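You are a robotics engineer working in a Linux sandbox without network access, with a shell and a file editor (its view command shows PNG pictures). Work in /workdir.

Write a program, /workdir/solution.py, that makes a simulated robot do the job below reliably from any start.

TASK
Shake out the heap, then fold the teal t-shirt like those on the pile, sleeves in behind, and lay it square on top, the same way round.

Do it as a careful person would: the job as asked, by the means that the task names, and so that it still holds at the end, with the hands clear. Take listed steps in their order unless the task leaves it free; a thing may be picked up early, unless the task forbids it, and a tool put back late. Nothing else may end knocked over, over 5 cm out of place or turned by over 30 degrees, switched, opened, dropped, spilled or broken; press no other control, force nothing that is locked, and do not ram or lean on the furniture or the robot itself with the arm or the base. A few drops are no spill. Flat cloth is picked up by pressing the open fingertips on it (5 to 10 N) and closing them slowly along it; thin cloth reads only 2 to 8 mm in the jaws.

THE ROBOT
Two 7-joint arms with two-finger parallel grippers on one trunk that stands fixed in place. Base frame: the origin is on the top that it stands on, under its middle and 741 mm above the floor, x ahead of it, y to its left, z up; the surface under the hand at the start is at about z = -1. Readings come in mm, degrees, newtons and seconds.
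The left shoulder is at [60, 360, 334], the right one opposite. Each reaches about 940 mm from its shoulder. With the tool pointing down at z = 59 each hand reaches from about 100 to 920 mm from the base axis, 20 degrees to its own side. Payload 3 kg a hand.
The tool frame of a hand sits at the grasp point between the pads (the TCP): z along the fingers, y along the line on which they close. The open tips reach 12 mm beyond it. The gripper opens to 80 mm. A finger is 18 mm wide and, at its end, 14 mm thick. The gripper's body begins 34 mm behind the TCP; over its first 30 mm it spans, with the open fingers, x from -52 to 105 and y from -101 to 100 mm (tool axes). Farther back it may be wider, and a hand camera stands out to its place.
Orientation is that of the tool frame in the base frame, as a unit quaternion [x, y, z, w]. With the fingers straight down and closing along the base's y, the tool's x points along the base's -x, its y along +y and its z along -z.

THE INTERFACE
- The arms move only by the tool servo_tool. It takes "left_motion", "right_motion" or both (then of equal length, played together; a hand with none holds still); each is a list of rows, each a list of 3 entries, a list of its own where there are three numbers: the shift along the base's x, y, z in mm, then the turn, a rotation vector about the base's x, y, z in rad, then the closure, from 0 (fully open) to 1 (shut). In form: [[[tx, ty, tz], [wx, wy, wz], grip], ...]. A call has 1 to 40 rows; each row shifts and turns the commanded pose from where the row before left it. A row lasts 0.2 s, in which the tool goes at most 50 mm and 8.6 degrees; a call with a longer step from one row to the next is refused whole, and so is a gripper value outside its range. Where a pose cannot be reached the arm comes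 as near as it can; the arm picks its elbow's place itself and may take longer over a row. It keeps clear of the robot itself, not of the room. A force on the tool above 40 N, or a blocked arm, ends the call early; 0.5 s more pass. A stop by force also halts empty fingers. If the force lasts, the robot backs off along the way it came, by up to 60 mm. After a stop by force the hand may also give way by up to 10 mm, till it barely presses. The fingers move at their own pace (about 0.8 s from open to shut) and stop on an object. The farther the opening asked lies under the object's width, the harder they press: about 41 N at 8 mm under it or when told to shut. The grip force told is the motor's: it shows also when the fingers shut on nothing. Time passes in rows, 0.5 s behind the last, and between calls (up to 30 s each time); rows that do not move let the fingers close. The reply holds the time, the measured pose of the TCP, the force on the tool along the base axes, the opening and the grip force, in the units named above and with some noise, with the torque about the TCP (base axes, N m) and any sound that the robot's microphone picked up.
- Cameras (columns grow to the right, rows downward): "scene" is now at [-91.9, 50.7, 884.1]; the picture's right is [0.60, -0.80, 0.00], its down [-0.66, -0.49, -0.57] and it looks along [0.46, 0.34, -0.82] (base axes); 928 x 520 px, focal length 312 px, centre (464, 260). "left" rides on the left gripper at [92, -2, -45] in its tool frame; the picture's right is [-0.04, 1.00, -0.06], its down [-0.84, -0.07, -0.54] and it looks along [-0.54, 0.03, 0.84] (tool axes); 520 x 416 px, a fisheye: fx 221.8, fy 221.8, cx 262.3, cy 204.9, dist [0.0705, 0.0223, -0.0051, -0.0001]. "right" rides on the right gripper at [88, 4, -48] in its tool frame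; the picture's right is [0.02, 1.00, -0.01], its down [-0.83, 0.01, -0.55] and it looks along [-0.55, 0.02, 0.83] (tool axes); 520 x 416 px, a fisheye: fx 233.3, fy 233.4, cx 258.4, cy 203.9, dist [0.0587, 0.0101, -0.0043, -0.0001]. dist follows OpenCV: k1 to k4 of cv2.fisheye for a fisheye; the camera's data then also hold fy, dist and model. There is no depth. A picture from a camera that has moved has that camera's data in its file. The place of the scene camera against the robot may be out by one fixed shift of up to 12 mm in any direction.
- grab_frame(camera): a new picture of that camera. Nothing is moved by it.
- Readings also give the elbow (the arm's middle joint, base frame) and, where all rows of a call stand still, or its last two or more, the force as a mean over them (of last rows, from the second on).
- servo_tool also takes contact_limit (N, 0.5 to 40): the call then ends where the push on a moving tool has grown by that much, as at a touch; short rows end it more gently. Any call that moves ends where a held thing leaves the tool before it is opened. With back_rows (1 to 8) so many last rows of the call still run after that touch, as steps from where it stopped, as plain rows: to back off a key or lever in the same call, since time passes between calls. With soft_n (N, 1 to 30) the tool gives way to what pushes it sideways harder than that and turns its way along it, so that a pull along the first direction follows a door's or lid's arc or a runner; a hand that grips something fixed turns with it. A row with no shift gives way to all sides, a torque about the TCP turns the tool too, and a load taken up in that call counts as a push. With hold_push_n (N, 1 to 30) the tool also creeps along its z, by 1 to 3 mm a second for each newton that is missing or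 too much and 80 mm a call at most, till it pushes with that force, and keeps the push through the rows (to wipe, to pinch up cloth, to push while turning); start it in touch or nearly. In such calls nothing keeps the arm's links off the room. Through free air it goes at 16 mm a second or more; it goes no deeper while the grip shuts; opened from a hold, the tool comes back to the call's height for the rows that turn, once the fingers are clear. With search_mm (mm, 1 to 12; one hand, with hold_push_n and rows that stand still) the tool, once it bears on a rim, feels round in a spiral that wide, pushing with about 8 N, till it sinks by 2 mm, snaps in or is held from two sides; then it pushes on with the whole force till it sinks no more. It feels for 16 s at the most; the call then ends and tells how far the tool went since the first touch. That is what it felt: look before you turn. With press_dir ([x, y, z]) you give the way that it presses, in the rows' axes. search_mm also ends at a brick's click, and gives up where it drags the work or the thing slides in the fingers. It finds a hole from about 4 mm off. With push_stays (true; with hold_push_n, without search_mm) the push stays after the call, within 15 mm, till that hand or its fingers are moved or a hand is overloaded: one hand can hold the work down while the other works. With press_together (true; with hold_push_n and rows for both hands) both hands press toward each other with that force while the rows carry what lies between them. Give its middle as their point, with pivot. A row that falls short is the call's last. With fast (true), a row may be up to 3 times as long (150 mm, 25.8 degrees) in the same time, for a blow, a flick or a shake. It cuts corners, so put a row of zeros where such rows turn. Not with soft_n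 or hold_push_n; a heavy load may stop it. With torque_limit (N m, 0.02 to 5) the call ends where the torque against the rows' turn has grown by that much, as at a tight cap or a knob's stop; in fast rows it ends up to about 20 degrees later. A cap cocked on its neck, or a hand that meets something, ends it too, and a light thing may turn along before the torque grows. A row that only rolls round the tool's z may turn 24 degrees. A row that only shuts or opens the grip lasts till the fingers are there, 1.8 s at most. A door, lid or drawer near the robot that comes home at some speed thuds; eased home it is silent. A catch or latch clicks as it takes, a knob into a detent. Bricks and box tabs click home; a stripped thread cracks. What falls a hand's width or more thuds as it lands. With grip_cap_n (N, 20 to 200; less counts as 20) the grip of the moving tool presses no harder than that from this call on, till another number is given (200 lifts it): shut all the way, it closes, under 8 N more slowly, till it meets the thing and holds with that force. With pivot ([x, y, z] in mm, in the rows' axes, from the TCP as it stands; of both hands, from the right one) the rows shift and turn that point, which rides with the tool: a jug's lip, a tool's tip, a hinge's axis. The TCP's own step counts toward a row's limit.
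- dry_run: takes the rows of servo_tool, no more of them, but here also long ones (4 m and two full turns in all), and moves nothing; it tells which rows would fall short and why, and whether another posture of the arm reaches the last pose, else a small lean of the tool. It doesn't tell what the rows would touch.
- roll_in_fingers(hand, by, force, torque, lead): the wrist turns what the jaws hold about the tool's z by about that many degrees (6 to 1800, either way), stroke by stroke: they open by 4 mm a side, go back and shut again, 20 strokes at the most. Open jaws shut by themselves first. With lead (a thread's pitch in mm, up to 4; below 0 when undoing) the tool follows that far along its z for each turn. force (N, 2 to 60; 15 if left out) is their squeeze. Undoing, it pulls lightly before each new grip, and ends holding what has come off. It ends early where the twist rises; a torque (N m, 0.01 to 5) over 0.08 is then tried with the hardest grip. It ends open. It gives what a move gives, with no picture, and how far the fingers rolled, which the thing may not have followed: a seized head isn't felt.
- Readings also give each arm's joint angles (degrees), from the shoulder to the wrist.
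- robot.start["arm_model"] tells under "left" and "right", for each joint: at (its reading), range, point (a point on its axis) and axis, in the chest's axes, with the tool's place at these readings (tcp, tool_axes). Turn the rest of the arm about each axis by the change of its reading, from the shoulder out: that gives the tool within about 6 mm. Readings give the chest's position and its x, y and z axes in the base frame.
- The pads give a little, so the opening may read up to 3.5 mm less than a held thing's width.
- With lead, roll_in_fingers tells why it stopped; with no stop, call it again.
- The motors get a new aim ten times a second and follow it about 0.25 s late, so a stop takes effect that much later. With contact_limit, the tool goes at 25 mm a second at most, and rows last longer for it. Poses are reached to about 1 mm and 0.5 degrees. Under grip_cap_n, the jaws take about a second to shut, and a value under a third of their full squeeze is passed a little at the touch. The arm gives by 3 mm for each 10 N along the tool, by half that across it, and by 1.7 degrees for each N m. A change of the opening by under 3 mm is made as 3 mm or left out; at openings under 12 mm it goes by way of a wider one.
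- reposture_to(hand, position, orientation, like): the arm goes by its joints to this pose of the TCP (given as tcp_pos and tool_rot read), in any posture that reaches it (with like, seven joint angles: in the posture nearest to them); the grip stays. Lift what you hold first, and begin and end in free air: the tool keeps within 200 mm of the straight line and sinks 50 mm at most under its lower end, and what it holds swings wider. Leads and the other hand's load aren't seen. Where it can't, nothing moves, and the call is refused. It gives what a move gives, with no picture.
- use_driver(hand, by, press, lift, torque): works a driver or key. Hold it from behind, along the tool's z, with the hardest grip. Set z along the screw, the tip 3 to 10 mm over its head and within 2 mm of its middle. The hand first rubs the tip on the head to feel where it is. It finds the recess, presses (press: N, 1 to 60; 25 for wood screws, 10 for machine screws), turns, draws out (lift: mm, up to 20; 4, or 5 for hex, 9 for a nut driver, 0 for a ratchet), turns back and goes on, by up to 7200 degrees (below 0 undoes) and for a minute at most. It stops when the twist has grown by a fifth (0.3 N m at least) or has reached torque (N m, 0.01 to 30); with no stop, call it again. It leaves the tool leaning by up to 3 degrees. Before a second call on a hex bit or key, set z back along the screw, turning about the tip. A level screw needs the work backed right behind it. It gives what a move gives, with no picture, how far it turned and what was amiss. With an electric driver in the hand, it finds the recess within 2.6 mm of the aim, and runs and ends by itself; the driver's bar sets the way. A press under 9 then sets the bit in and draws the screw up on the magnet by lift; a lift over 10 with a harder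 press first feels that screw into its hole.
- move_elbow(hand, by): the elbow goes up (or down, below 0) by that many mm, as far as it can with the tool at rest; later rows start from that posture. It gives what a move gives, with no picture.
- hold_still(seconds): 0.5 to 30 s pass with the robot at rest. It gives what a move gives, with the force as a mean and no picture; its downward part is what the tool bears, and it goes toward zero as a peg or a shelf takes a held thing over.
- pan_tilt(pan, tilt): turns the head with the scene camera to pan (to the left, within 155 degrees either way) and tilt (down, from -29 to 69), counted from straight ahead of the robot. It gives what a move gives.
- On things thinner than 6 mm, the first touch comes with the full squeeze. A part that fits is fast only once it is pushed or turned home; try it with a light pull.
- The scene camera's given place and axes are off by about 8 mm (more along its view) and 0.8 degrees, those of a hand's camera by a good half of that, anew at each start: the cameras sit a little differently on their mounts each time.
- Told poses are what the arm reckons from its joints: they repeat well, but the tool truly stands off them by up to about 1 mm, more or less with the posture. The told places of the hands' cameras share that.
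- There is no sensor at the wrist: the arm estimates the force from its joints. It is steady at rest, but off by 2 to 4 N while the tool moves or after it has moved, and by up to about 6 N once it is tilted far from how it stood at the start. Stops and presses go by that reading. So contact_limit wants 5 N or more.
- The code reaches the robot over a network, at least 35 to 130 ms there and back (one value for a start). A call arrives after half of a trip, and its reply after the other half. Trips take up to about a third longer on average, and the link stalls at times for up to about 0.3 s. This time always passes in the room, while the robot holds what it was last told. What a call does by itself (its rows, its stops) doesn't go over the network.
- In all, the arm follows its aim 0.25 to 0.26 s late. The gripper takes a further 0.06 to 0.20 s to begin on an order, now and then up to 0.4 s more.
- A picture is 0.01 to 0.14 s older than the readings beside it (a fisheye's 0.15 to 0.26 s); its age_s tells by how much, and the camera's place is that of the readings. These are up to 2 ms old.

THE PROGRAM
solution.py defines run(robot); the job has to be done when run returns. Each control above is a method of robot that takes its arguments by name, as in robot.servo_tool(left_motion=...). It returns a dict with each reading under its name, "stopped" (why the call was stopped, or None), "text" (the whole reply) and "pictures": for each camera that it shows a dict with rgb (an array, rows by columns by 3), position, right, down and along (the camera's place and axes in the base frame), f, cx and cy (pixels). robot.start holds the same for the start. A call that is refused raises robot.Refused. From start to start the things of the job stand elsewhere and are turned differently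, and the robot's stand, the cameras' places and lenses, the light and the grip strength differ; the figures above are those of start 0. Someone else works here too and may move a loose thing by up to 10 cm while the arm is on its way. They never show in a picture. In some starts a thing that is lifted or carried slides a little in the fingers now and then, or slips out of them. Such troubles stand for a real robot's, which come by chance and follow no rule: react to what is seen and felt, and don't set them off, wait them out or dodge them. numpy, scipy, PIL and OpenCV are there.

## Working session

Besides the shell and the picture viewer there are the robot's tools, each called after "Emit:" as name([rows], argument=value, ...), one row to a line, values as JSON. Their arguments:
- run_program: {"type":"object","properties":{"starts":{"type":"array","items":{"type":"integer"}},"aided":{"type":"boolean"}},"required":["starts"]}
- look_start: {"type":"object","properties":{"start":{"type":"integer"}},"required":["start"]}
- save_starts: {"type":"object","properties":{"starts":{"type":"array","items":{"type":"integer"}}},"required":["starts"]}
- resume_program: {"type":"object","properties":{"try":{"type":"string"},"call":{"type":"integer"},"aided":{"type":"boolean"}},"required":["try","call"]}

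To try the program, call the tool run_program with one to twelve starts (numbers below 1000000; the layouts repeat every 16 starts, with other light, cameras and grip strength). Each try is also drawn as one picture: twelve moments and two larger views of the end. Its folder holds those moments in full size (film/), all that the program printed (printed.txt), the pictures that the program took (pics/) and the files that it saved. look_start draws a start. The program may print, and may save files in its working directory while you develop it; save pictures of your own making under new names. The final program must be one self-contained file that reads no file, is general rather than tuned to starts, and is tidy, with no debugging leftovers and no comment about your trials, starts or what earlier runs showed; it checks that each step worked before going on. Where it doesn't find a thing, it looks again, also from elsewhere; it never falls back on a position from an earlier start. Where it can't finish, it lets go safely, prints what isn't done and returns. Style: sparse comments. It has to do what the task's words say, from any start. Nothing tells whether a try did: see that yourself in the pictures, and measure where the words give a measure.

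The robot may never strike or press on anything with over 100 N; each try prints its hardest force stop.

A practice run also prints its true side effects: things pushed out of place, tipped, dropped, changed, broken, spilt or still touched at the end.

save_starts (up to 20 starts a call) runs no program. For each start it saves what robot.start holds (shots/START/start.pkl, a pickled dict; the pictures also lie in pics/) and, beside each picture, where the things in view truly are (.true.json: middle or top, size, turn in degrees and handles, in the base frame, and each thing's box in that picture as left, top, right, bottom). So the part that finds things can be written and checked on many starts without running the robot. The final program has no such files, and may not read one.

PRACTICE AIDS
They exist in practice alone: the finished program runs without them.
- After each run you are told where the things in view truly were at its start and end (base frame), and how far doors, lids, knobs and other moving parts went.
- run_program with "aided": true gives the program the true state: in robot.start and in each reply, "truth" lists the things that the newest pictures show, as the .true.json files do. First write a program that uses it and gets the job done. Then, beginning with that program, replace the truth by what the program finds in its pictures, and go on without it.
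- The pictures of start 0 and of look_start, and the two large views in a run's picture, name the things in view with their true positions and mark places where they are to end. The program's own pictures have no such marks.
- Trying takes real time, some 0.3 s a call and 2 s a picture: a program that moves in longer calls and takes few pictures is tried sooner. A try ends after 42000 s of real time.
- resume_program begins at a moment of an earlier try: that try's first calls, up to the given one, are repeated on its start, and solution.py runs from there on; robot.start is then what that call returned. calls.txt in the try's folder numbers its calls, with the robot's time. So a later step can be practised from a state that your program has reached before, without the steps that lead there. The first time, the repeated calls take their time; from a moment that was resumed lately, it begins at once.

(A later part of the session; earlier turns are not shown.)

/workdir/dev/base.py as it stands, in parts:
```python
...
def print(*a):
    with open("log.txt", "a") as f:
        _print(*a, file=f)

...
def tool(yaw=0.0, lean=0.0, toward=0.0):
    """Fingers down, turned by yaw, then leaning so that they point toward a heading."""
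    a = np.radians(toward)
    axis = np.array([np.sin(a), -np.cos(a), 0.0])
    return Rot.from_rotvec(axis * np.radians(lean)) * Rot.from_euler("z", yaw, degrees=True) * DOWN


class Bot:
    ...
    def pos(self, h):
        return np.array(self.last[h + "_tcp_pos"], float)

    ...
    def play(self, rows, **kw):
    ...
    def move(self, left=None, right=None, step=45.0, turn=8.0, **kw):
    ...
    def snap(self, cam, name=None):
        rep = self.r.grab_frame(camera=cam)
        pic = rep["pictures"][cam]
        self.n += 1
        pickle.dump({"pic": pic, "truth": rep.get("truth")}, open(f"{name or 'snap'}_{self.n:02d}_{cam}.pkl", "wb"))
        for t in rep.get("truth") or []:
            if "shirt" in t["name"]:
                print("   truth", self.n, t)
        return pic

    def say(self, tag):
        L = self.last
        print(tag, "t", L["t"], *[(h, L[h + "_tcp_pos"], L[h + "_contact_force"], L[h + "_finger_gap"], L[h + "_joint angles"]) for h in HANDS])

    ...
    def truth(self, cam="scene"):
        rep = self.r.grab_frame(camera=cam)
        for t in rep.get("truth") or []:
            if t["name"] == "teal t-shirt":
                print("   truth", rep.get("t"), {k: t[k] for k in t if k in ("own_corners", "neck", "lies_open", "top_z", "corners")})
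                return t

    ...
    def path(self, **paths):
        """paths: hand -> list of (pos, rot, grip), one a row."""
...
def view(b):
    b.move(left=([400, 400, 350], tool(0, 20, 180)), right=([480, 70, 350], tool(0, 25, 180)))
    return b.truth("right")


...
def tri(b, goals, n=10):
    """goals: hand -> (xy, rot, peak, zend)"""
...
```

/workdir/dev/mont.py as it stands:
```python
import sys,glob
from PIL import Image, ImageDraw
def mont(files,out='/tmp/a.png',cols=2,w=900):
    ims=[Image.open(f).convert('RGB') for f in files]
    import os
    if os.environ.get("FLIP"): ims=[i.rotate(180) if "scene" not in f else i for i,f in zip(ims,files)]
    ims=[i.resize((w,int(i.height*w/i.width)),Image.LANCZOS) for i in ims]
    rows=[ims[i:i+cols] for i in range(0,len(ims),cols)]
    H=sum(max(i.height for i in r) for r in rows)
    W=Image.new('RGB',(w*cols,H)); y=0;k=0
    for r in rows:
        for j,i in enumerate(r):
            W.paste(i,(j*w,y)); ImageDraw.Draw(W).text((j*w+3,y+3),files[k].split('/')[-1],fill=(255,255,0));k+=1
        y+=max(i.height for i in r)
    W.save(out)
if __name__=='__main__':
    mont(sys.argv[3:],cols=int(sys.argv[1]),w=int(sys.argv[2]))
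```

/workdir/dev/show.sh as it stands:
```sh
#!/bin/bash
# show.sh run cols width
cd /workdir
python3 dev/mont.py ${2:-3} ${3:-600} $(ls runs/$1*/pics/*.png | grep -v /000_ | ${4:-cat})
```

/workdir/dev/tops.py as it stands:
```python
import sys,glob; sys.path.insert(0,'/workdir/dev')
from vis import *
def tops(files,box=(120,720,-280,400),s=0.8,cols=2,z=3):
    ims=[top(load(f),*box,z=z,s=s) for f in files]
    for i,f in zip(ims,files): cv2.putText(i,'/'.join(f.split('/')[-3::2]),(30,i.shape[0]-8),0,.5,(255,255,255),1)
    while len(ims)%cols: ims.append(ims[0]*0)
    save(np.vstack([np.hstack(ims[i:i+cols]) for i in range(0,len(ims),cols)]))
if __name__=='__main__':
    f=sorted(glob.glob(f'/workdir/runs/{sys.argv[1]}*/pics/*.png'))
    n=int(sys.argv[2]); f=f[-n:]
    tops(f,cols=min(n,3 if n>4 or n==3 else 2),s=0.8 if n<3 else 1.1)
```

View /tmp/a.png

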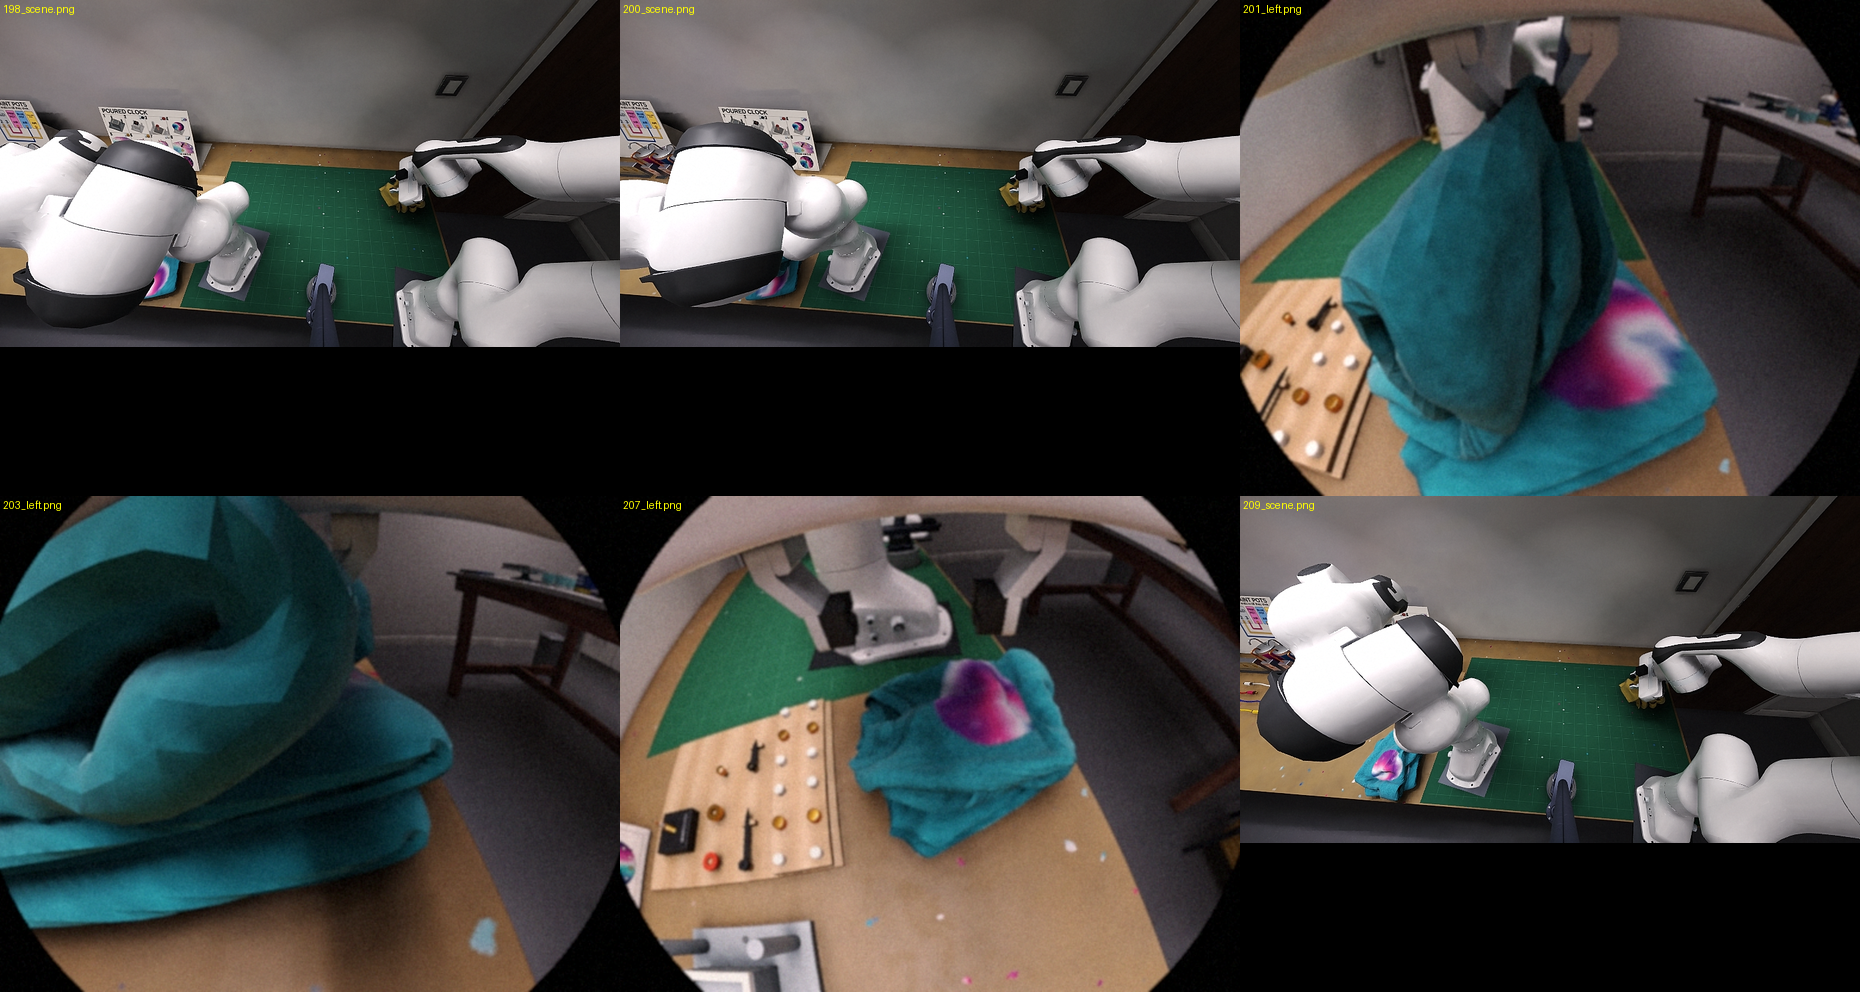

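```bash
cd /workdir; cat > dev/e22.py <<'EOF'

def run(robot):
    import time
    t0 = time.time()
    b = Bot(robot)
    RL = tool(-176, 8, 274)
    b.last = robot.reposture_to(hand="right", position=[380, -190, 170], orientation=tool(90, 38, 90).as_quat().tolist(), like=[75.9, -28.4, -61.6, 167.9, 37.0, 19.5, -109.2])
    b.last = robot.reposture_to(hand="left", position=[360, 110, 160], orientation=RL.as_quat().tolist(), like=[40, 0, 0, 150, 0, 30, -137])
    w = 66
    g0 = 1 - w / 80
    b.move(left=([358, 106, 70], RL, g0))
    b.move(left=([358, 106, 34], RL, g0), step=20)
    b.snap("left")
    b.move(left=([358, 106, 12], RL, g0), step=3, contact_limit=6)
    b.say("low")
    b.snap("left")
    b.play({"left": [[[0, 0, .5], [0, 0, 0], float(g)] for g in np.linspace(g0, 1, 9)[1:]] + [[[0, 0, 0], [0, 0, 0], 1]]})
    b.say("pinch")
    b.snap("left")
    b.path(left=[([358 + (106 - y) * .07, y, z], None, None) for y, z in ((104, 50), (92, 85), (70, 120), (45, 145))])
    b.move(left=([362, 40, 250], tool(-176)), step=25)
    b.say("up")
    b.snap("right")
    b.snap("left")
    b.move(left=([400, 40, 250], tool(-86)))
    b.say("up")
    b.snap("right")
    print(time.time() - t0)
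EOF
sed -i 's/if "shirt" in t\["name"\]:/if t["name"] == "teal t-shirt":/' dev/base.py
cat dev/base.py dev/e22.py > solution.py
```

```text
(no output)
```

Emit:
resume_program(try="025_start0", call=132, aided=true)

```text
start 0: the program ran to its end; ended at 245 s after 15 calls; force stops 0; side effects: class tee is still touched; picture: runs/028_start0/film.png
truly, at the start (base frame, mm): teal t-shirt middle [365.0, 460.0, 31.0], its own corners (two of the hem, then the upper outer ends) [[289.0, 437.0, 0.0], [357.0, 462.0, 0.0], [436.0, 376.0, 0.0], [294.0, 522.0, 0.0]], the middle of its top edge [451.0, 458.0, 4.0], 21% lying open; centre cap middle [239.0, 645.0, 18.0], turned 101.0 degrees; clock movement middle [296.0, 733.0, 31.0], turned -79.0 degrees; hour hand middle [192.0, 622.0, 16.0], turned -169.0 degrees; hour marker middle [158.0, 558.0, 15.0], turned 101.0 degrees; dial nut middle [227.0, 704.0, 16.0], turned 101.0 degrees; quarter marker middle [150.0, 598.0, 15.0], turned 101.0 degrees; clock parts board middle [214.0, 671.0, 8.0], turned -79.0 degrees; yellow towel middle [488.0, -278.0, 23.0], its own corners [[384.0, -259.0, 21.0], [464.0, -347.0, 0.0], [582.0, -244.0, 0.0], [415.0, -225.0, 0.0]], 19% lying open; hour marker middle [143.0, 637.0, 15.0], turned 101.0 degrees; hour marker middle [117.0, 550.0, 15.0], turned 101.0 degrees
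truly, at the end (base frame, mm): teal t-shirt middle [401.0, 49.0, 174.0], its own corners (two of the hem, then the upper outer ends) [[396.0, -32.0, 187.0], [417.0, -25.0, 27.0], [401.0, 33.0, 227.0], [420.0, 34.0, 143.0]], the middle of its top edge [409.0, -41.0, 165.0], 11% lying open; yellow towel middle [488.0, -278.0, 23.0], its own corners [[384.0, -259.0, 21.0], [464.0, -347.0, 0.0], [582.0, -244.0, 0.0], [415.0, -225.0, 0.0]], 19% lying open
```

```bash
cd /workdir; FLIP=1 dev/show.sh 028 3 560 "tail -6"; cat runs/028_start0/log.txt | sed "s/('right.*//" | cut -c1-360; tail -1 runs/028_start0/calls.txt
```

```text
   truth 1 {'name': 'teal t-shirt', 'centre': [375.0, 48.0, 11.0], 'corners': [[274.0, -38.0, 9.0], [477.0, -38.0, 14.0], [461.0, 138.0, 12.0], [252.0, 121.0, 12.0]], 'top_z': 35.0, 'own_corners': [[249.0, 89.0, 1.0], [269.0, 16.0, 2.0], [354.0, 91.0, 10.0], [364.0, 6.0, 9.0]], 'lies_open': 0.26, 'neck': [277.0, 48.0, 1.0]}
  stopped: stopped in row 8 (left hand): the force on the tool changed by as much as was asked; the commanded pose now lies on the row's line, as far along as the tool got
low t 234.1 ('left', [358.1, 105.5, 18.1], [0.6, -1.0, 2.0], 66.2, [37.5, 22.3, 11.1, 151.2, 60.1, 1.0, -188.3]) 
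   truth 2 {'name': 'teal t-shirt', 'centre': [375.0, 48.0, 11.0], 'corners': [[274.0, -38.0, 9.0], [476.0, -37.0, 17.0], [461.0, 138.0, 12.0], [253.0, 120.0, 14.0]], 'top_z': 32.0, 'own_corners': [[249.0, 90.0, 1.0], [269.0, 16.0, 2.0], [355.0, 91.0, 7.0], [364.0, 6.0, 8.0]], 'lies_open': 0.26, 'neck': [277.0, 48.0, 1.0]}
pinch t 238.2 ('left', [358.4, 105.7, 22.5], [2.2, -2.6, 2.2], 8.8, [38.8, 21.3, 9.7, 151.8, 58.5, 1.8, -186.6]) 
   truth 3 {'name': 'teal t-shirt', 'centre': [374.0, 56.0, 13.0], 'corners': [[274.0, -30.0, 10.0], [466.0, -25.0, 31.0], [452.0, 145.0, 13.0], [262.0, 134.0, 21.0]], 'top_z': 46.0, 'own_corners': [[253.0, 101.0, 1.0], [269.0, 21.0, 2.0], [355.0, 102.0, 5.0], [364.0, 15.0, 8.0]], 'lies_open': 0.23, 'neck': [278.0, 56.0, 1.0]}
up t 241.4 ('left', [362.8, 40.1, 250.0], [1.6, -1.9, -2.0], 8.6, [55.5, -11.8, -9.0, 144.9, -2.2, 47.0, -127.7]) 
   truth 4 {'name': 'teal t-shirt', 'centre': [373.0, 38.0, 177.0], 'corners': [[267.0, 58.0, 233.0], [276.0, 11.0, 203.0], [458.0, 7.0, 104.0], [431.0, 104.0, 240.0]], 'top_z': 274.0, 'own_corners': [[286.0, 42.0, 194.0], [296.0, 19.0, 29.0], [358.0, 39.0, 231.0], [358.0, 20.0, 145.0]], 'lies_open': 0.11, 'neck': [281.0, 29.0, 173.0]}
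   truth 5 {'name': 'teal t-shirt', 'centre': [372.0, 39.0, 177.0], 'corners': [[268.0, 59.0, 233.0], [276.0, 9.0, 204.0], [457.0, 9.0, 103.0], [430.0, 105.0, 240.0]], 'top_z': 273.0, 'own_corners': [[287.0, 42.0, 193.0], [294.0, 20.0, 30.0], [358.0, 39.0, 230.0], [357.0, 21.0, 145.0]], 'lies_open': 0.11, 'neck': [281.0, 29.0, 172.0]}
up t 244.7 ('left', [399.3, 39.7, 249.3], [0.7, -0.6, -1.3], 8.3, [45.2, -7.2, -1.8, 140.2, -0.8, 47.3, -42.1]) 
   truth 6 {'name': 'teal t-shirt', 'centre': [401.0, 49.0, 174.0], 'corners': [[336.0, 106.0, 237.0], [377.0, -53.0, 224.0], [427.0, -47.0, 198.0], [435.0, 131.0, 101.0]], 'top_z': 273.0, 'own_corners': [[395.0, -31.0, 187.0], [418.0, -27.0, 27.0], [401.0, 33.0, 227.0], [420.0, 34.0, 143.0]], 'lies_open': 0.11, 'neck': [408.0, -41.0, 166.0]}
158.27749037742615
147 244.8 s grab_frame
```

View /tmp/a.png

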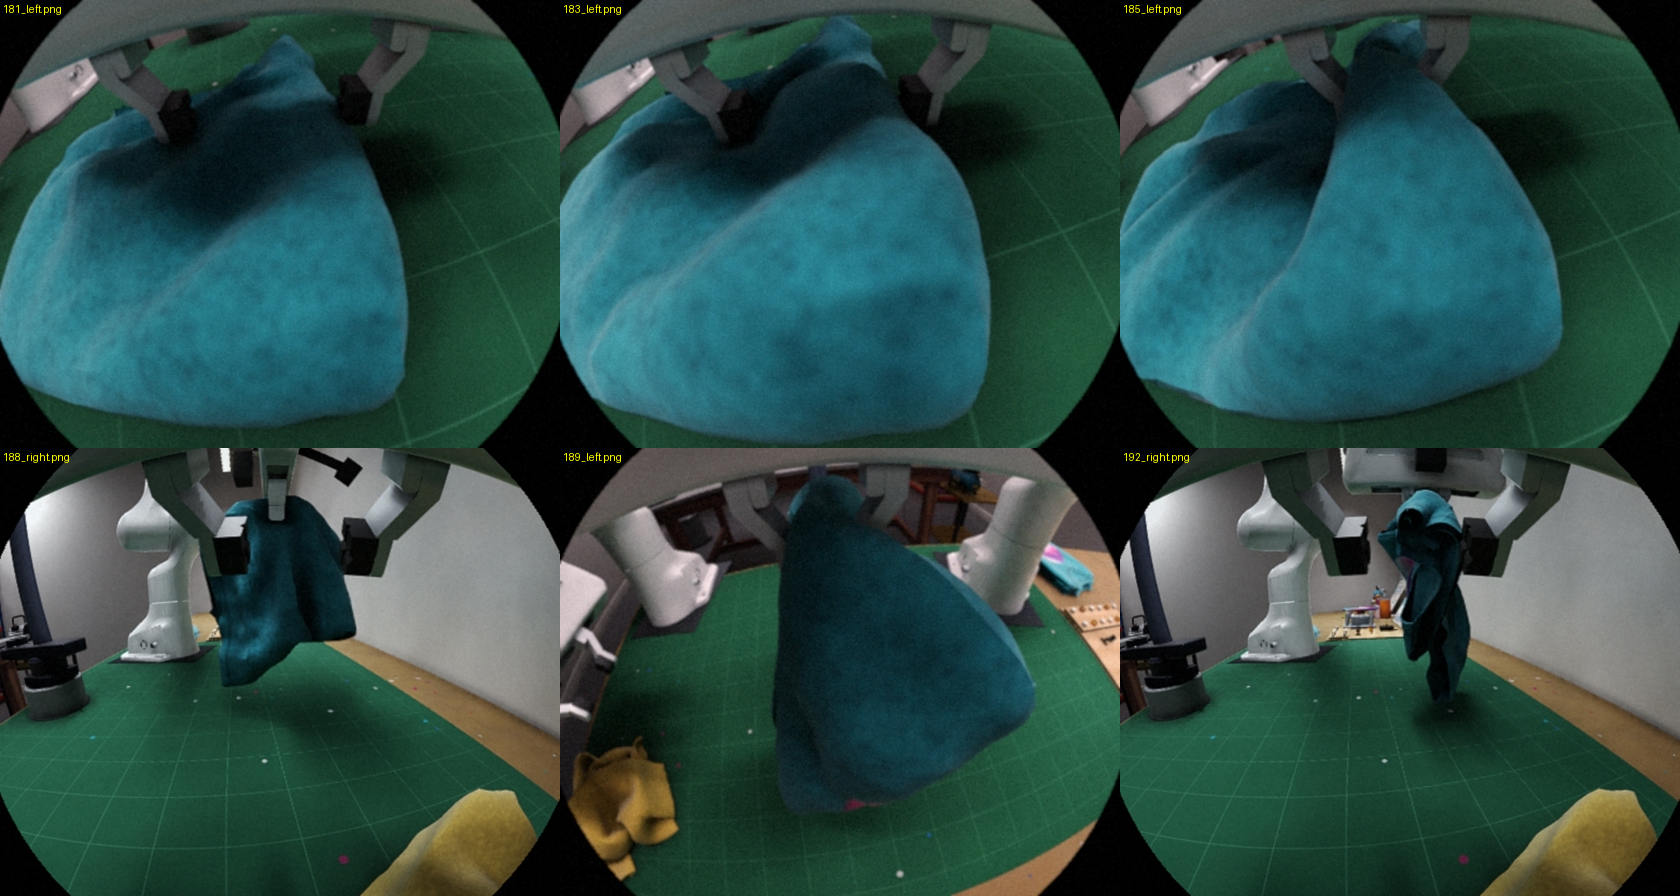

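```bash
cd /workdir; cat >> dev/base.py <<'EOF'


def edge_pinch(b, goals, z0=0, width=44, n=6, above=70, depth=13.0):
    """goals: hand -> (xy, rot, extra height, inward unit vector); the inner finger stays put."""
    g0 = 1 - width / 80
    b.move(**{h: ([*g[0], z0 + above], g[1], g0) for h, g in goals.items()})
    b.move(**{h: ([*g[0], z0 + 24 + g[2]], g[1], g0) for h, g in goals.items()}, step=30)
    b.move(**{h: ([*g[0], z0 + depth + g[2]], g[1], g0) for h, g in goals.items()}, step=6)
    b.say("low")
    b.play({h: [[[*(np.array(g[3]) * (width - 4) / 2 / n).tolist(), 0], [0, 0, 0], float(c)] for c in np.linspace(g0, 1, n + 1)[1:]] + [[[0, 0, 0], [0, 0, 0], 1]] for h, g in goals.items()})
    b.say("pinch")
EOF
cat > dev/e23.py <<'EOF'

A = np.radians(3.3)
EU, EV = np.array([-np.sin(A), np.cos(A)]), -np.array([np.cos(A), np.sin(A)])
def P(u, v):
    return (np.array([552, 53]) + u * EU + v * EV).tolist()


def run(robot):
    import time
    t0 = time.time()
    b = Bot(robot)
    RL, RR = tool(-87), tool(93)
    b.last = robot.reposture_to(hand="right", position=[540, -90, 160], orientation=RR.as_quat().tolist(), like=[25, 20, 0, 120, 0, 40, -60])
    b.last = robot.reposture_to(hand="left", position=[520, 200, 160], orientation=RL.as_quat().tolist(), like=[15, 20, 0, 120, 0, 40, -70])
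    U = 135
    edge_pinch(b, {"left": (P(U, 22), RL, 1, EV), "right": (P(-U, 22), RR, 1, EV)})
    def go(*pts):
        b.path(left=[([*P(U, v), z], None, None) for v, z in pts], right=[([*P(-U, v), z], None, None) for v, z in pts])
        b.say("go")
    go((35, 50), (30, 90), (25, 130), (25, 170))
    b.truth("scene")
    t = b.truth("left")
    vn = 552 - t["neck"][0]
    go((vn - 260, 170), (vn - 220, 165), (vn - 185, 155), (vn - 150, 135), (vn - 115, 105), (vn - 85, 70), (vn - 55, 28))
    b.truth("left")
    b.move(left=(None, None, .55), right=(None, None, .55))
    go((vn - 35, 28), (vn - 15, 32), (vn - 15, 90))
    b.move(left=([400, 330, 250], tool(-40)), right=([400, -100, 250], tool(40)))
    b.last = robot.reposture_to(hand="right", position=[480, 70, 350], orientation=tool(0, 25, 180).as_quat().tolist(), like=[45, 20, 0, 90, 0, 60, 45])
    view(b)
    print(time.time() - t0)
EOF
cat dev/base.py dev/e23.py > solution.py
```

```text
(no output)
```

Emit:
resume_program(try="018_start0", call=83, aided=true)

```text
start 0: the program ran to its end; ended at 154 s after 17 calls; force stops 0; side effects: none; picture: runs/029_start0/film.png
truly, at the start (base frame, mm): teal t-shirt middle [365.0, 460.0, 31.0], its own corners (two of the hem, then the upper outer ends) [[289.0, 437.0, 0.0], [357.0, 462.0, 0.0], [436.0, 376.0, 0.0], [294.0, 522.0, 0.0]], the middle of its top edge [451.0, 458.0, 4.0], 21% lying open; centre cap middle [239.0, 645.0, 18.0], turned 101.0 degrees; clock movement middle [296.0, 733.0, 31.0], turned -79.0 degrees; hour hand middle [192.0, 622.0, 16.0], turned -169.0 degrees; hour marker middle [158.0, 558.0, 15.0], turned 101.0 degrees; dial nut middle [227.0, 704.0, 16.0], turned 101.0 degrees; quarter marker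 middle [150.0, 598.0, 15.0], turned 101.0 degrees; clock parts board middle [214.0, 671.0, 8.0], turned -79.0 degrees; yellow towel middle [488.0, -278.0, 23.0], its own corners [[384.0, -259.0, 21.0], [464.0, -347.0, 0.0], [582.0, -244.0, 0.0], [415.0, -225.0, 0.0]], 19% lying open; hour marker middle [143.0, 637.0, 15.0], turned 101.0 degrees; hour marker middle [117.0, 550.0, 15.0], turned 101.0 degrees
truly, at the end (base frame, mm): teal t-shirt middle [320.0, 36.0, 4.0], its own corners (two of the hem, then the upper outer ends) [[226.0, 191.0, 17.0], [245.0, -109.0, 20.0], [295.0, -187.0, 5.0], [265.0, 261.0, 6.0]], the middle of its top edge [211.0, 35.0, 1.0], 53% lying open; hour marker middle [158.0, 558.0, 15.0], turned 101.0 degrees; hour marker middle [117.0, 550.0, 15.0], turned 101.0 degrees; quarter marker middle [150.0, 598.0, 15.0], turned 101.0 degrees; quarter marker middle [109.0, 590.0, 15.0], turned 101.0 degrees
```

```bash
cd /workdir; python3 dev/tops.py 029 1; cp /tmp/a.png /tmp/b.png;  FLIP=1 dev/show.sh 029 3 500 "tail -4"; cat runs/029_start0/log.txt | cut -c1-300; tail -12 runs/029_start0/calls.txt | tr '\n' ';'
```

```text
low t 139.4 ('left', [522.4, 186.4, 13.9], [0.0, -1.8, 1.1], 43.0, [17.9, 29.1, 2.1, 135.7, -3.7, 15.2, -63.7]) ('right', [537.4, -83.0, 14.3], [-1.2, -0.5, 1.2], 45.5, [26.5, 34.4, 3.1, 124.1, -4.8, 21.5, -59.3])
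pinch t 141.4 ('left', [502.0, 185.0, 14.5], [1.2, -1.6, 0.3], 3.4, [19.0, 27.5, 1.9, 139.3, -4.1, 13.0, -62.4]) ('right', [517.8, -84.4, 14.5], [0.6, 1.8, 1.2], 3.2, [27.2, 32.7, 3.2, 127.7, -4.9, 19.8, -58.3])
go t 142.8 ('left', [519.5, 187.3, 169.2], [0.5, -1.2, -1.5], 3.4, [15.4, 5.5, 5.1, 139.0, -0.9, 35.4, -65.8]) ('right', [534.6, -83.3, 169.4], [-0.9, -0.2, -1.1], 3.2, [23.8, 13.8, 6.4, 127.0, -2.3, 39.6, -61.0])
   truth None {'corners': [[301.0, -196.0, 7.0], [537.0, -101.0, 162.0], [525.0, 213.0, 169.0], [259.0, 252.0, 1.0]], 'top_z': 178.0, 'own_corners': [[525.0, 213.0, 169.0], [537.0, -101.0, 162.0], [296.0, -187.0, 5.0], [265.0, 260.0, 6.0]], 'lies_open': 0.75, 'neck': [211.0, 35.0, 1.0]}
   truth None {'corners': [[301.0, -196.0, 7.0], [537.0, -101.0, 161.0], [524.0, 213.0, 168.0], [259.0, 252.0, 1.0]], 'top_z': 178.0, 'own_corners': [[524.0, 213.0, 168.0], [537.0, -101.0, 161.0], [296.0, -187.0, 5.0], [265.0, 260.0, 6.0]], 'lies_open': 0.75, 'neck': [211.0, 35.0, 1.0]}
go t 145.6 ('left', [258.7, 170.7, 27.9], [0.8, -2.2, 0.6], 3.4, [49.2, 12.6, -11.8, 173.6, -22.0, -6.6, -27.4]) ('right', [274.2, -98.5, 28.3], [0.0, 0.8, 0.3], 3.2, [45.7, 15.1, 1.3, 163.8, -13.8, 1.1, -32.1])
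   truth None {'corners': [[299.0, -198.0, 6.0], [424.0, -126.0, 5.0], [405.0, 198.0, 0.0], [270.0, 268.0, 12.0]], 'top_z': 37.0, 'own_corners': [[264.0, 196.0, 27.0], [277.0, -116.0, 20.0], [296.0, -188.0, 5.0], [265.0, 261.0, 6.0]], 'lies_open': 0.52, 'neck': [211.0, 35.0, 1.0]}
go t 148.5 ('left', [218.5, 168.9, 46.7], [1.1, -3.0, -1.9], 36.4, [44.0, 6.8, -11.9, 173.8, -65.1, -1.4, 10.2]) ('right', [234.0, -100.7, 60.2], [1.1, -0.7, -2.3], 36.2, [44.5, 4.7, 9.4, 170.2, -7.2, 5.2, -31.8])
   truth None {'corners': [[298.0, -197.0, 6.0], [425.0, -126.0, 4.0], [405.0, 198.0, 0.0], [270.0, 267.0, 12.0]], 'top_z': 20.0, 'own_corners': [[226.0, 191.0, 17.0], [245.0, -109.0, 20.0], [295.0, -187.0, 5.0], [265.0, 261.0, 6.0]], 'lies_open': 0.53, 'neck': [211.0, 35.0, 1.0]}
81.49058246612549
89 141.4 s servo_tool;90 142.8 s servo_tool;91 143.0 s grab_frame;92 143.1 s grab_frame;93 145.6 s servo_tool;94 145.8 s grab_frame;95 147.0 s servo_tool;96 148.5 s servo_tool;97 149.6 s servo_tool;98 152.8 s reposture_to;99 153.6 s servo_tool;100 153.8 s grab_frame;
```

View /tmp/b.png

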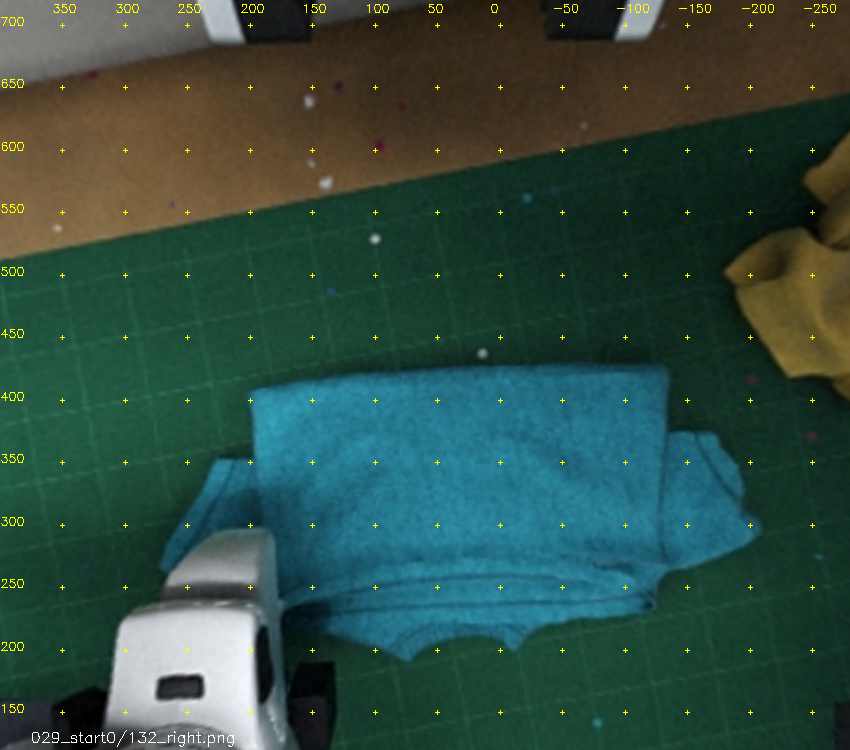

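```bash
cd /workdir; cat > dev/e24.py <<'EOF'

A = np.radians(3.0)
EU, EV = np.array([-np.sin(A), np.cos(A)]), -np.array([np.cos(A), np.sin(A)])
def P(u, v):
    return (np.array([418, 36]) + u * EU + v * EV).tolist()


def run(robot):
    import time
    t0 = time.time()
    b = Bot(robot)
    b.move(left=([260, 150, 110],))
    b.last = robot.reposture_to(hand="left", position=[400, 400, 350], orientation=tool(0, 20, 180).as_quat().tolist(), like=[0, -20, 0, 140, 0, 80, 0])
    b.move(right=([350, -160, 200], tool(20, 15, 200)))
    edge_pinch(b, {"right": ([348, -160], tool(20, 15, 200), 2.5, [-.34, .94])})
    tri(b, {"right": (P(8, 82), tool(-10, 5, 170), 80, 32)})
    b.move(right=(None, None, .6))
    b.move(right=(b.pos("right") + [0, 35, 6],), step=20)
    b.move(right=(b.pos("right") + [0, 0, 90],))
    view(b)
    print(time.time() - t0)
EOF
cat dev/base.py dev/e24.py > solution.py
```

```text
(no output)
```

Emit:
resume_program(try="029_start0", call=100, aided=true)

```text
start 0: the program ran to its end; ended at 173 s after 13 calls; force stops 0; side effects: none; picture: runs/030_start0/film.png
truly, at the start (base frame, mm): teal t-shirt middle [365.0, 460.0, 31.0], its own corners (two of the hem, then the upper outer ends) [[289.0, 437.0, 0.0], [357.0, 462.0, 0.0], [436.0, 376.0, 0.0], [294.0, 522.0, 0.0]], the middle of its top edge [451.0, 458.0, 4.0], 21% lying open; centre cap middle [239.0, 645.0, 18.0], turned 101.0 degrees; clock movement middle [296.0, 733.0, 31.0], turned -79.0 degrees; hour hand middle [192.0, 622.0, 16.0], turned -169.0 degrees; hour marker middle [158.0, 558.0, 15.0], turned 101.0 degrees; dial nut middle [227.0, 704.0, 16.0], turned 101.0 degrees; quarter marker middle [150.0, 598.0, 15.0], turned 101.0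 degrees; clock parts board middle [214.0, 671.0, 8.0], turned -79.0 degrees; yellow towel middle [488.0, -278.0, 23.0], its own corners [[384.0, -259.0, 21.0], [464.0, -347.0, 0.0], [582.0, -244.0, 0.0], [415.0, -225.0, 0.0]], 19% lying open; hour marker middle [143.0, 637.0, 15.0], turned 101.0 degrees; hour marker middle [117.0, 550.0, 15.0], turned 101.0 degrees
truly, at the end (base frame, mm): teal t-shirt middle [319.0, 62.0, 8.0], its own corners (two of the hem, then the upper outer ends) [[226.0, 191.0, 17.0], [241.0, -26.0, 8.0], [311.0, 9.0, 27.0], [265.0, 261.0, 6.0]], the middle of its top edge [211.0, 35.0, 1.0], 40% lying open; hour marker middle [158.0, 558.0, 15.0], turned 101.0 degrees; centre cap middle [239.0, 645.0, 18.0], turned 101.0 degrees
```

```bash
cd /workdir; python3 dev/tops.py 030 1; cat runs/030_start0/log.txt | cut -c1-300; tail -2 runs/030_start0/calls.txt | tr '\n' ';'
```

```text
low t 162.9 ('left', [400.1, 399.9, 349.8], [0.3, -2.2, -0.8], 36.4, [-2.2, -24.1, -3.0, 138.2, -2.9, 85.9, -4.1]) ('right', [348.5, -159.3, 16.1], [-1.5, -0.7, 2.2], 44.3, [12.3, 20.1, 18.0, 152.6, -9.1, 23.2, 18.9])
pinch t 165.0 ('left', [400.1, 399.9, 349.8], [0.3, -2.4, -0.8], 36.4, [-2.2, -24.1, -3.0, 138.2, -2.9, 85.9, -4.1]) ('right', [342.2, -140.8, 16.3], [0.5, -0.3, 0.3], 2.9, [13.7, 20.6, 19.3, 151.9, -8.0, 23.2, 20.6])
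tri t 167.6 ('left', [400.1, 399.9, 349.8], [0.5, -2.3, -1.6], 36.4, [-2.2, -24.1, -3.0, 138.2, -2.9, 85.9, -4.1]) ('right', [334.4, 39.2, 31.9], [0.2, -0.7, 0.5], 2.9, [34.8, 27.0, 17.4, 136.7, -9.8, 20.4, 69.7])
   truth None {'corners': [[227.0, -56.0, 14.0], [428.0, -42.0, 24.0], [405.0, 198.0, 0.0], [270.0, 267.0, 12.0]], 'top_z': 40.0, 'own_corners': [[226.0, 191.0, 17.0], [241.0, -26.0, 8.0], [311.0, 9.0, 27.0], [265.0, 261.0, 6.0]], 'lies_open': 0.4, 'neck': [211.0, 35.0, 1.0]}
73.15982866287231
112 172.7 s servo_tool;113 172.8 s grab_frame;
```

View /tmp/a.png

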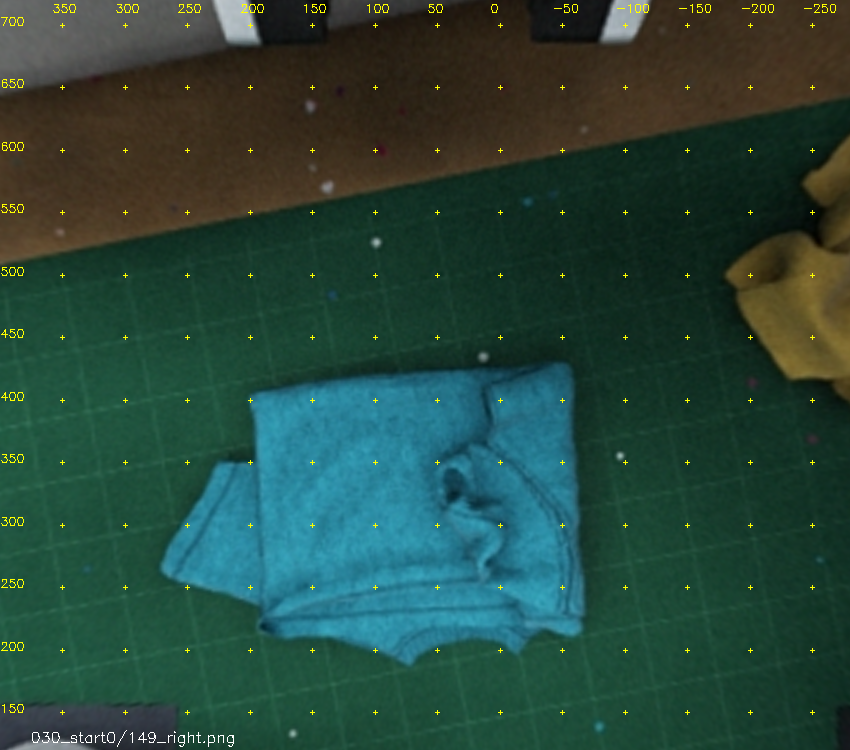

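```bash
cd /workdir; cat > dev/e25.py <<'EOF'

A = np.radians(3.0)
EU, EV = np.array([-np.sin(A), np.cos(A)]), -np.array([np.cos(A), np.sin(A)])
def P(u, v):
    return (np.array([418, 36]) + u * EU + v * EV).tolist()


def run(robot):
    import time
    t0 = time.time()
    b = Bot(robot)
    b.move(right=([420, -200, 300], tool(20)), left=([330, 260, 200], tool(-15, 15, 165)))
    edge_pinch(b, {"left": ([285, 240], tool(-15, 15, 165), 2.5, [-.26, -.97])})
    tri(b, {"left": (P(-30, 122), tool(15, 5, 195), 85, 36)})
    b.move(left=(None, None, .6))
    b.move(left=(b.pos("left") + [0, -35, 4],), step=20)
    b.move(left=(b.pos("left") + [0, 0, 90],))
    b.move(left=([350, 250, 300],))
    view(b)
    print(time.time() - t0)
EOF
cat dev/base.py dev/e25.py > solution.py
```

```text
(no output)
```

Emit:
resume_program(try="030_start0", call=113, aided=true)

```text
start 0: the program ran to its end; ended at 191 s after 12 calls; force stops 0; side effects: none; picture: runs/031_start0/film.png
truly, at the start (base frame, mm): teal t-shirt middle [365.0, 460.0, 31.0], its own corners (two of the hem, then the upper outer ends) [[289.0, 437.0, 0.0], [357.0, 462.0, 0.0], [436.0, 376.0, 0.0], [294.0, 522.0, 0.0]], the middle of its top edge [451.0, 458.0, 4.0], 21% lying open; centre cap middle [239.0, 645.0, 18.0], turned 101.0 degrees; clock movement middle [296.0, 733.0, 31.0], turned -79.0 degrees; hour hand middle [192.0, 622.0, 16.0], turned -169.0 degrees; hour marker middle [158.0, 558.0, 15.0], turned 101.0 degrees; dial nut middle [227.0, 704.0, 16.0], turned 101.0 degrees; quarter marker middle [150.0, 598.0, 15.0], turned 101.0 degrees; clock parts board middle [214.0, 671.0, 8.0], turned -79.0 degrees; yellow towel middle [488.0, -278.0, 23.0],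 its own corners [[384.0, -259.0, 21.0], [464.0, -347.0, 0.0], [582.0, -244.0, 0.0], [415.0, -225.0, 0.0]], 19% lying open; hour marker middle [143.0, 637.0, 15.0], turned 101.0 degrees; hour marker middle [117.0, 550.0, 15.0], turned 101.0 degrees
truly, at the end (base frame, mm): teal t-shirt middle [321.0, 31.0, 12.0], its own corners (two of the hem, then the upper outer ends) [[223.0, 96.0, 9.0], [241.0, -26.0, 7.0], [311.0, 3.0, 23.0], [282.0, -23.0, 33.0]], the middle of its top edge [211.0, 35.0, 1.0], 26% lying open; hour marker middle [158.0, 558.0, 15.0], turned 101.0 degrees; centre cap middle [239.0, 645.0, 18.0], turned 101.0 degrees
```

```bash
cd /workdir; python3 dev/tops.py 031 1; cat runs/031_start0/log.txt | cut -c1-300; tail -2 runs/031_start0/calls.txt | tr '\n' ';'
```

```text
low t 178.4 ('left', [284.7, 240.3, 15.8], [1.1, -1.4, 0.6], 44.5, [15.3, 12.9, 10.6, 168.9, 3.4, 13.2, 7.6]) ('right', [419.4, -199.0, 299.7], [1.3, 1.8, 0.8], 31.9, [11.9, -25.3, 11.9, 149.2, 6.2, 55.8, -0.9])
pinch t 180.4 ('left', [279.8, 220.7, 16.1], [2.6, -1.4, 0.0], 3.1, [17.5, 13.2, 12.3, 168.0, 4.4, 13.9, 10.6]) ('right', [419.4, -199.0, 299.7], [1.3, 1.5, 0.6], 31.9, [11.9, -25.3, 11.9, 149.2, 6.2, 55.8, -0.9])
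tri t 183.2 ('left', [297.6, 0.2, 35.9], [-0.1, -0.7, 1.2], 3.1, [35.9, 21.2, 17.0, 147.5, -5.7, 13.9, 72.5]) ('right', [419.4, -199.3, 299.7], [2.5, 1.6, 0.8], 31.9, [11.8, -25.4, 11.9, 149.2, 6.2, 55.8, -0.9])
   truth None {'corners': [[226.0, -59.0, 8.0], [429.0, -45.0, 20.0], [420.0, 115.0, 12.0], [206.0, 110.0, 5.0]], 'top_z': 42.0, 'own_corners': [[223.0, 96.0, 9.0], [241.0, -26.0, 7.0], [311.0, 3.0, 23.0], [282.0, -23.0, 33.0]], 'lies_open': 0.26, 'neck': [211.0, 35.0, 1.0]}
73.89166307449341
124 191.3 s servo_tool;125 191.4 s grab_frame;
```

View /tmp/a.png

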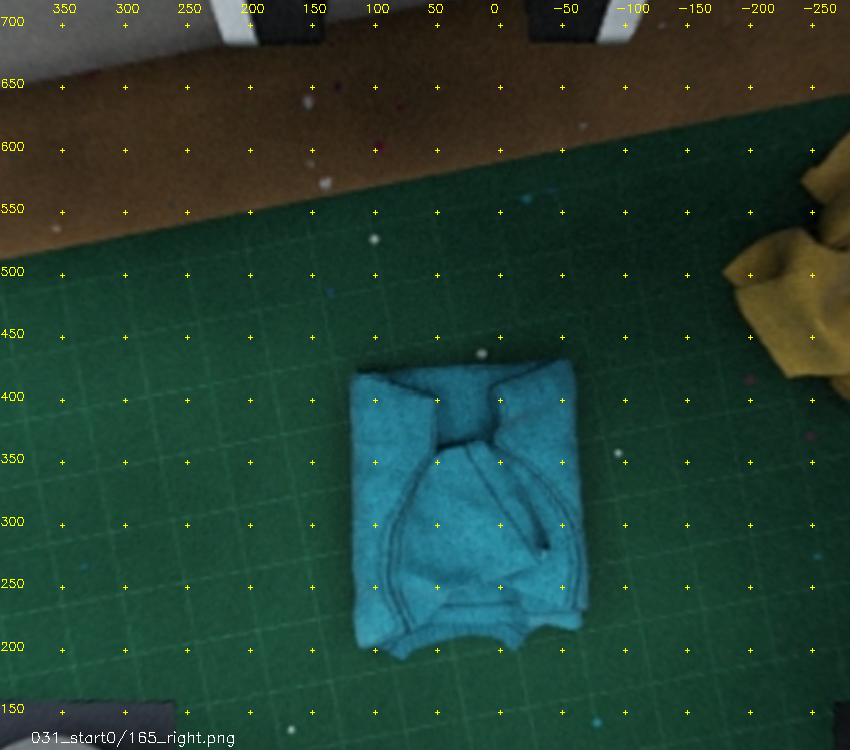

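```bash
cd /workdir; cat > dev/e26.py <<'EOF'

def lay(b, robot):
    a = np.radians(25.6)
    e = np.array([-np.sin(a), np.cos(a)])
    C = np.array([-87, 622.]) - 15 * np.array([np.cos(a), np.sin(a)])
    RL = tool(25.6)
    def go(*pts):
        b.path(left=[([*(C + s * e), 36 + z], RL, None) for s, z in pts])
        b.say("go")
    for p in ([430, 150, 300], [440, 360, 300], [330, 560, 300], [170, 650, 300], [0, 630, 300]):
        b.move(left=(p, RL), step=35)
    b.say("carry")
    b.move(left=([*(C - 70 * e), 250], RL), step=25)
    b.last = robot.hold_still(seconds=1)
    b.snap("left")
    go((-70, 185), (-60, 165), (-40, 155), (-15, 145), (10, 128))
    b.snap("left")
    go((35, 105), (52, 80), (60, 55), (62, 28))
    b.snap("left")
    b.move(left=(None, None, .3))
    go((72, 42), (85, 70), (85, 120))
    b.move(left=([-40, 700, 220], tool(90, 30, 270)))
    b.snap("left")
    b.move(left=([230, 680, 330], tool(60)))
    b.move(left=([420, 450, 330], tool(20)))
    b.snap("scene")


def run(robot):
    import time
    t0 = time.time()
    b = Bot(robot)
    RL = tool(3, 8, 93)
    b.last = robot.reposture_to(hand="right", position=[420, -290, 190], orientation=tool(90, 38, 90).as_quat().tolist(), like=[75.9, -28.4, -61.6, 167.9, 37.0, 19.5, -109.2])
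    b.last = robot.reposture_to(hand="left", position=[300, -20, 160], orientation=RL.as_quat().tolist(), like=[50, 0, 0, 150, 0, 30, 50])
    w = 74
    g0 = 1 - w / 80
    b.move(left=([297, -25, 80], RL, g0))
    b.move(left=([297, -25, 36], RL, g0), step=20)
    b.move(left=([297, -25, 12], RL, g0), step=3, contact_limit=6)
    b.say("low")
    b.snap("left")
    b.play({"left": [[[0, 0, .5], [0, 0, 0], float(g)] for g in np.linspace(g0, 1, 9)[1:]] + [[[0, 0, 0], [0, 0, 0], 1]]})
    b.say("pinch")
    b.path(left=[([297, y, z], None, None) for y, z in ((-23, 50), (-11, 85), (11, 120), (36, 145))])
    b.move(left=([400, 40, 250], tool(3)), step=25)
    b.say("up")
    b.snap("right")
    b.move(left=([400, 40, 250], tool(73)))
    b.snap("right")
    b.move(left=([400, 40, 250], tool(23)))
    lay(b, robot)
    print(time.time() - t0)
EOF
cat dev/base.py dev/e26.py > solution.py
```

```text
(no output)
```

Emit:
resume_program(try="031_start0", call=125, aided=true)

```text
start 0: the program ran to its end; ended at 244 s after 32 calls; force stops 0; side effects: none; picture: runs/032_start0/film.png
truly, at the start (base frame, mm): teal t-shirt middle [365.0, 460.0, 31.0], its own corners (two of the hem, then the upper outer ends) [[289.0, 437.0, 0.0], [357.0, 462.0, 0.0], [436.0, 376.0, 0.0], [294.0, 522.0, 0.0]], the middle of its top edge [451.0, 458.0, 4.0], 21% lying open; centre cap middle [239.0, 645.0, 18.0], turned 101.0 degrees; clock movement middle [296.0, 733.0, 31.0], turned -79.0 degrees; hour hand middle [192.0, 622.0, 16.0], turned -169.0 degrees; hour marker middle [158.0, 558.0, 15.0], turned 101.0 degrees; dial nut middle [227.0, 704.0, 16.0], turned 101.0 degrees; quarter marker middle [150.0, 598.0, 15.0], turned 101.0 degrees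; clock parts board middle [214.0, 671.0, 8.0], turned -79.0 degrees; yellow towel middle [488.0, -278.0, 23.0], its own corners [[384.0, -259.0, 21.0], [464.0, -347.0, 0.0], [582.0, -244.0, 0.0], [415.0, -225.0, 0.0]], 19% lying open; hour marker middle [143.0, 637.0, 15.0], turned 101.0 degrees; hour marker middle [117.0, 550.0, 15.0], turned 101.0 degrees
truly, at the end (base frame, mm): teal t-shirt middle [-99.0, 651.0, 55.0], its own corners (two of the hem, then the upper outer ends) [[-165.0, 571.0, 45.0], [-184.0, 654.0, 44.0], [-122.0, 703.0, 51.0], [-155.0, 733.0, 10.0]], the middle of its top edge [-166.0, 567.0, 57.0], 18% lying open; yellow towel middle [488.0, -278.0, 23.0], its own corners [[384.0, -259.0, 21.0], [464.0, -347.0, 0.0], [582.0, -244.0, 0.0], [415.0, -225.0, 0.0]], 19% lying open; centre cap middle [239.0, 645.0, 18.0], turned 101.0 degrees; hour marker middle [158.0, 558.0, 15.0], turned 101.0 degrees; hour hand middle [192.0, 622.0, 16.0], turned -169.0 degrees; quarter marker middle [150.0, 598.0, 15.0], turned 101.0 degrees; clock movement middle [296.0, 733.0, 31.0], turned -79.0 degrees; dial nut middle [227.0, 704.0, 16.0], turned 101.0 degrees; hour marker middle [117.0, 550.0, 15.0], turned 101.0 degrees
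```

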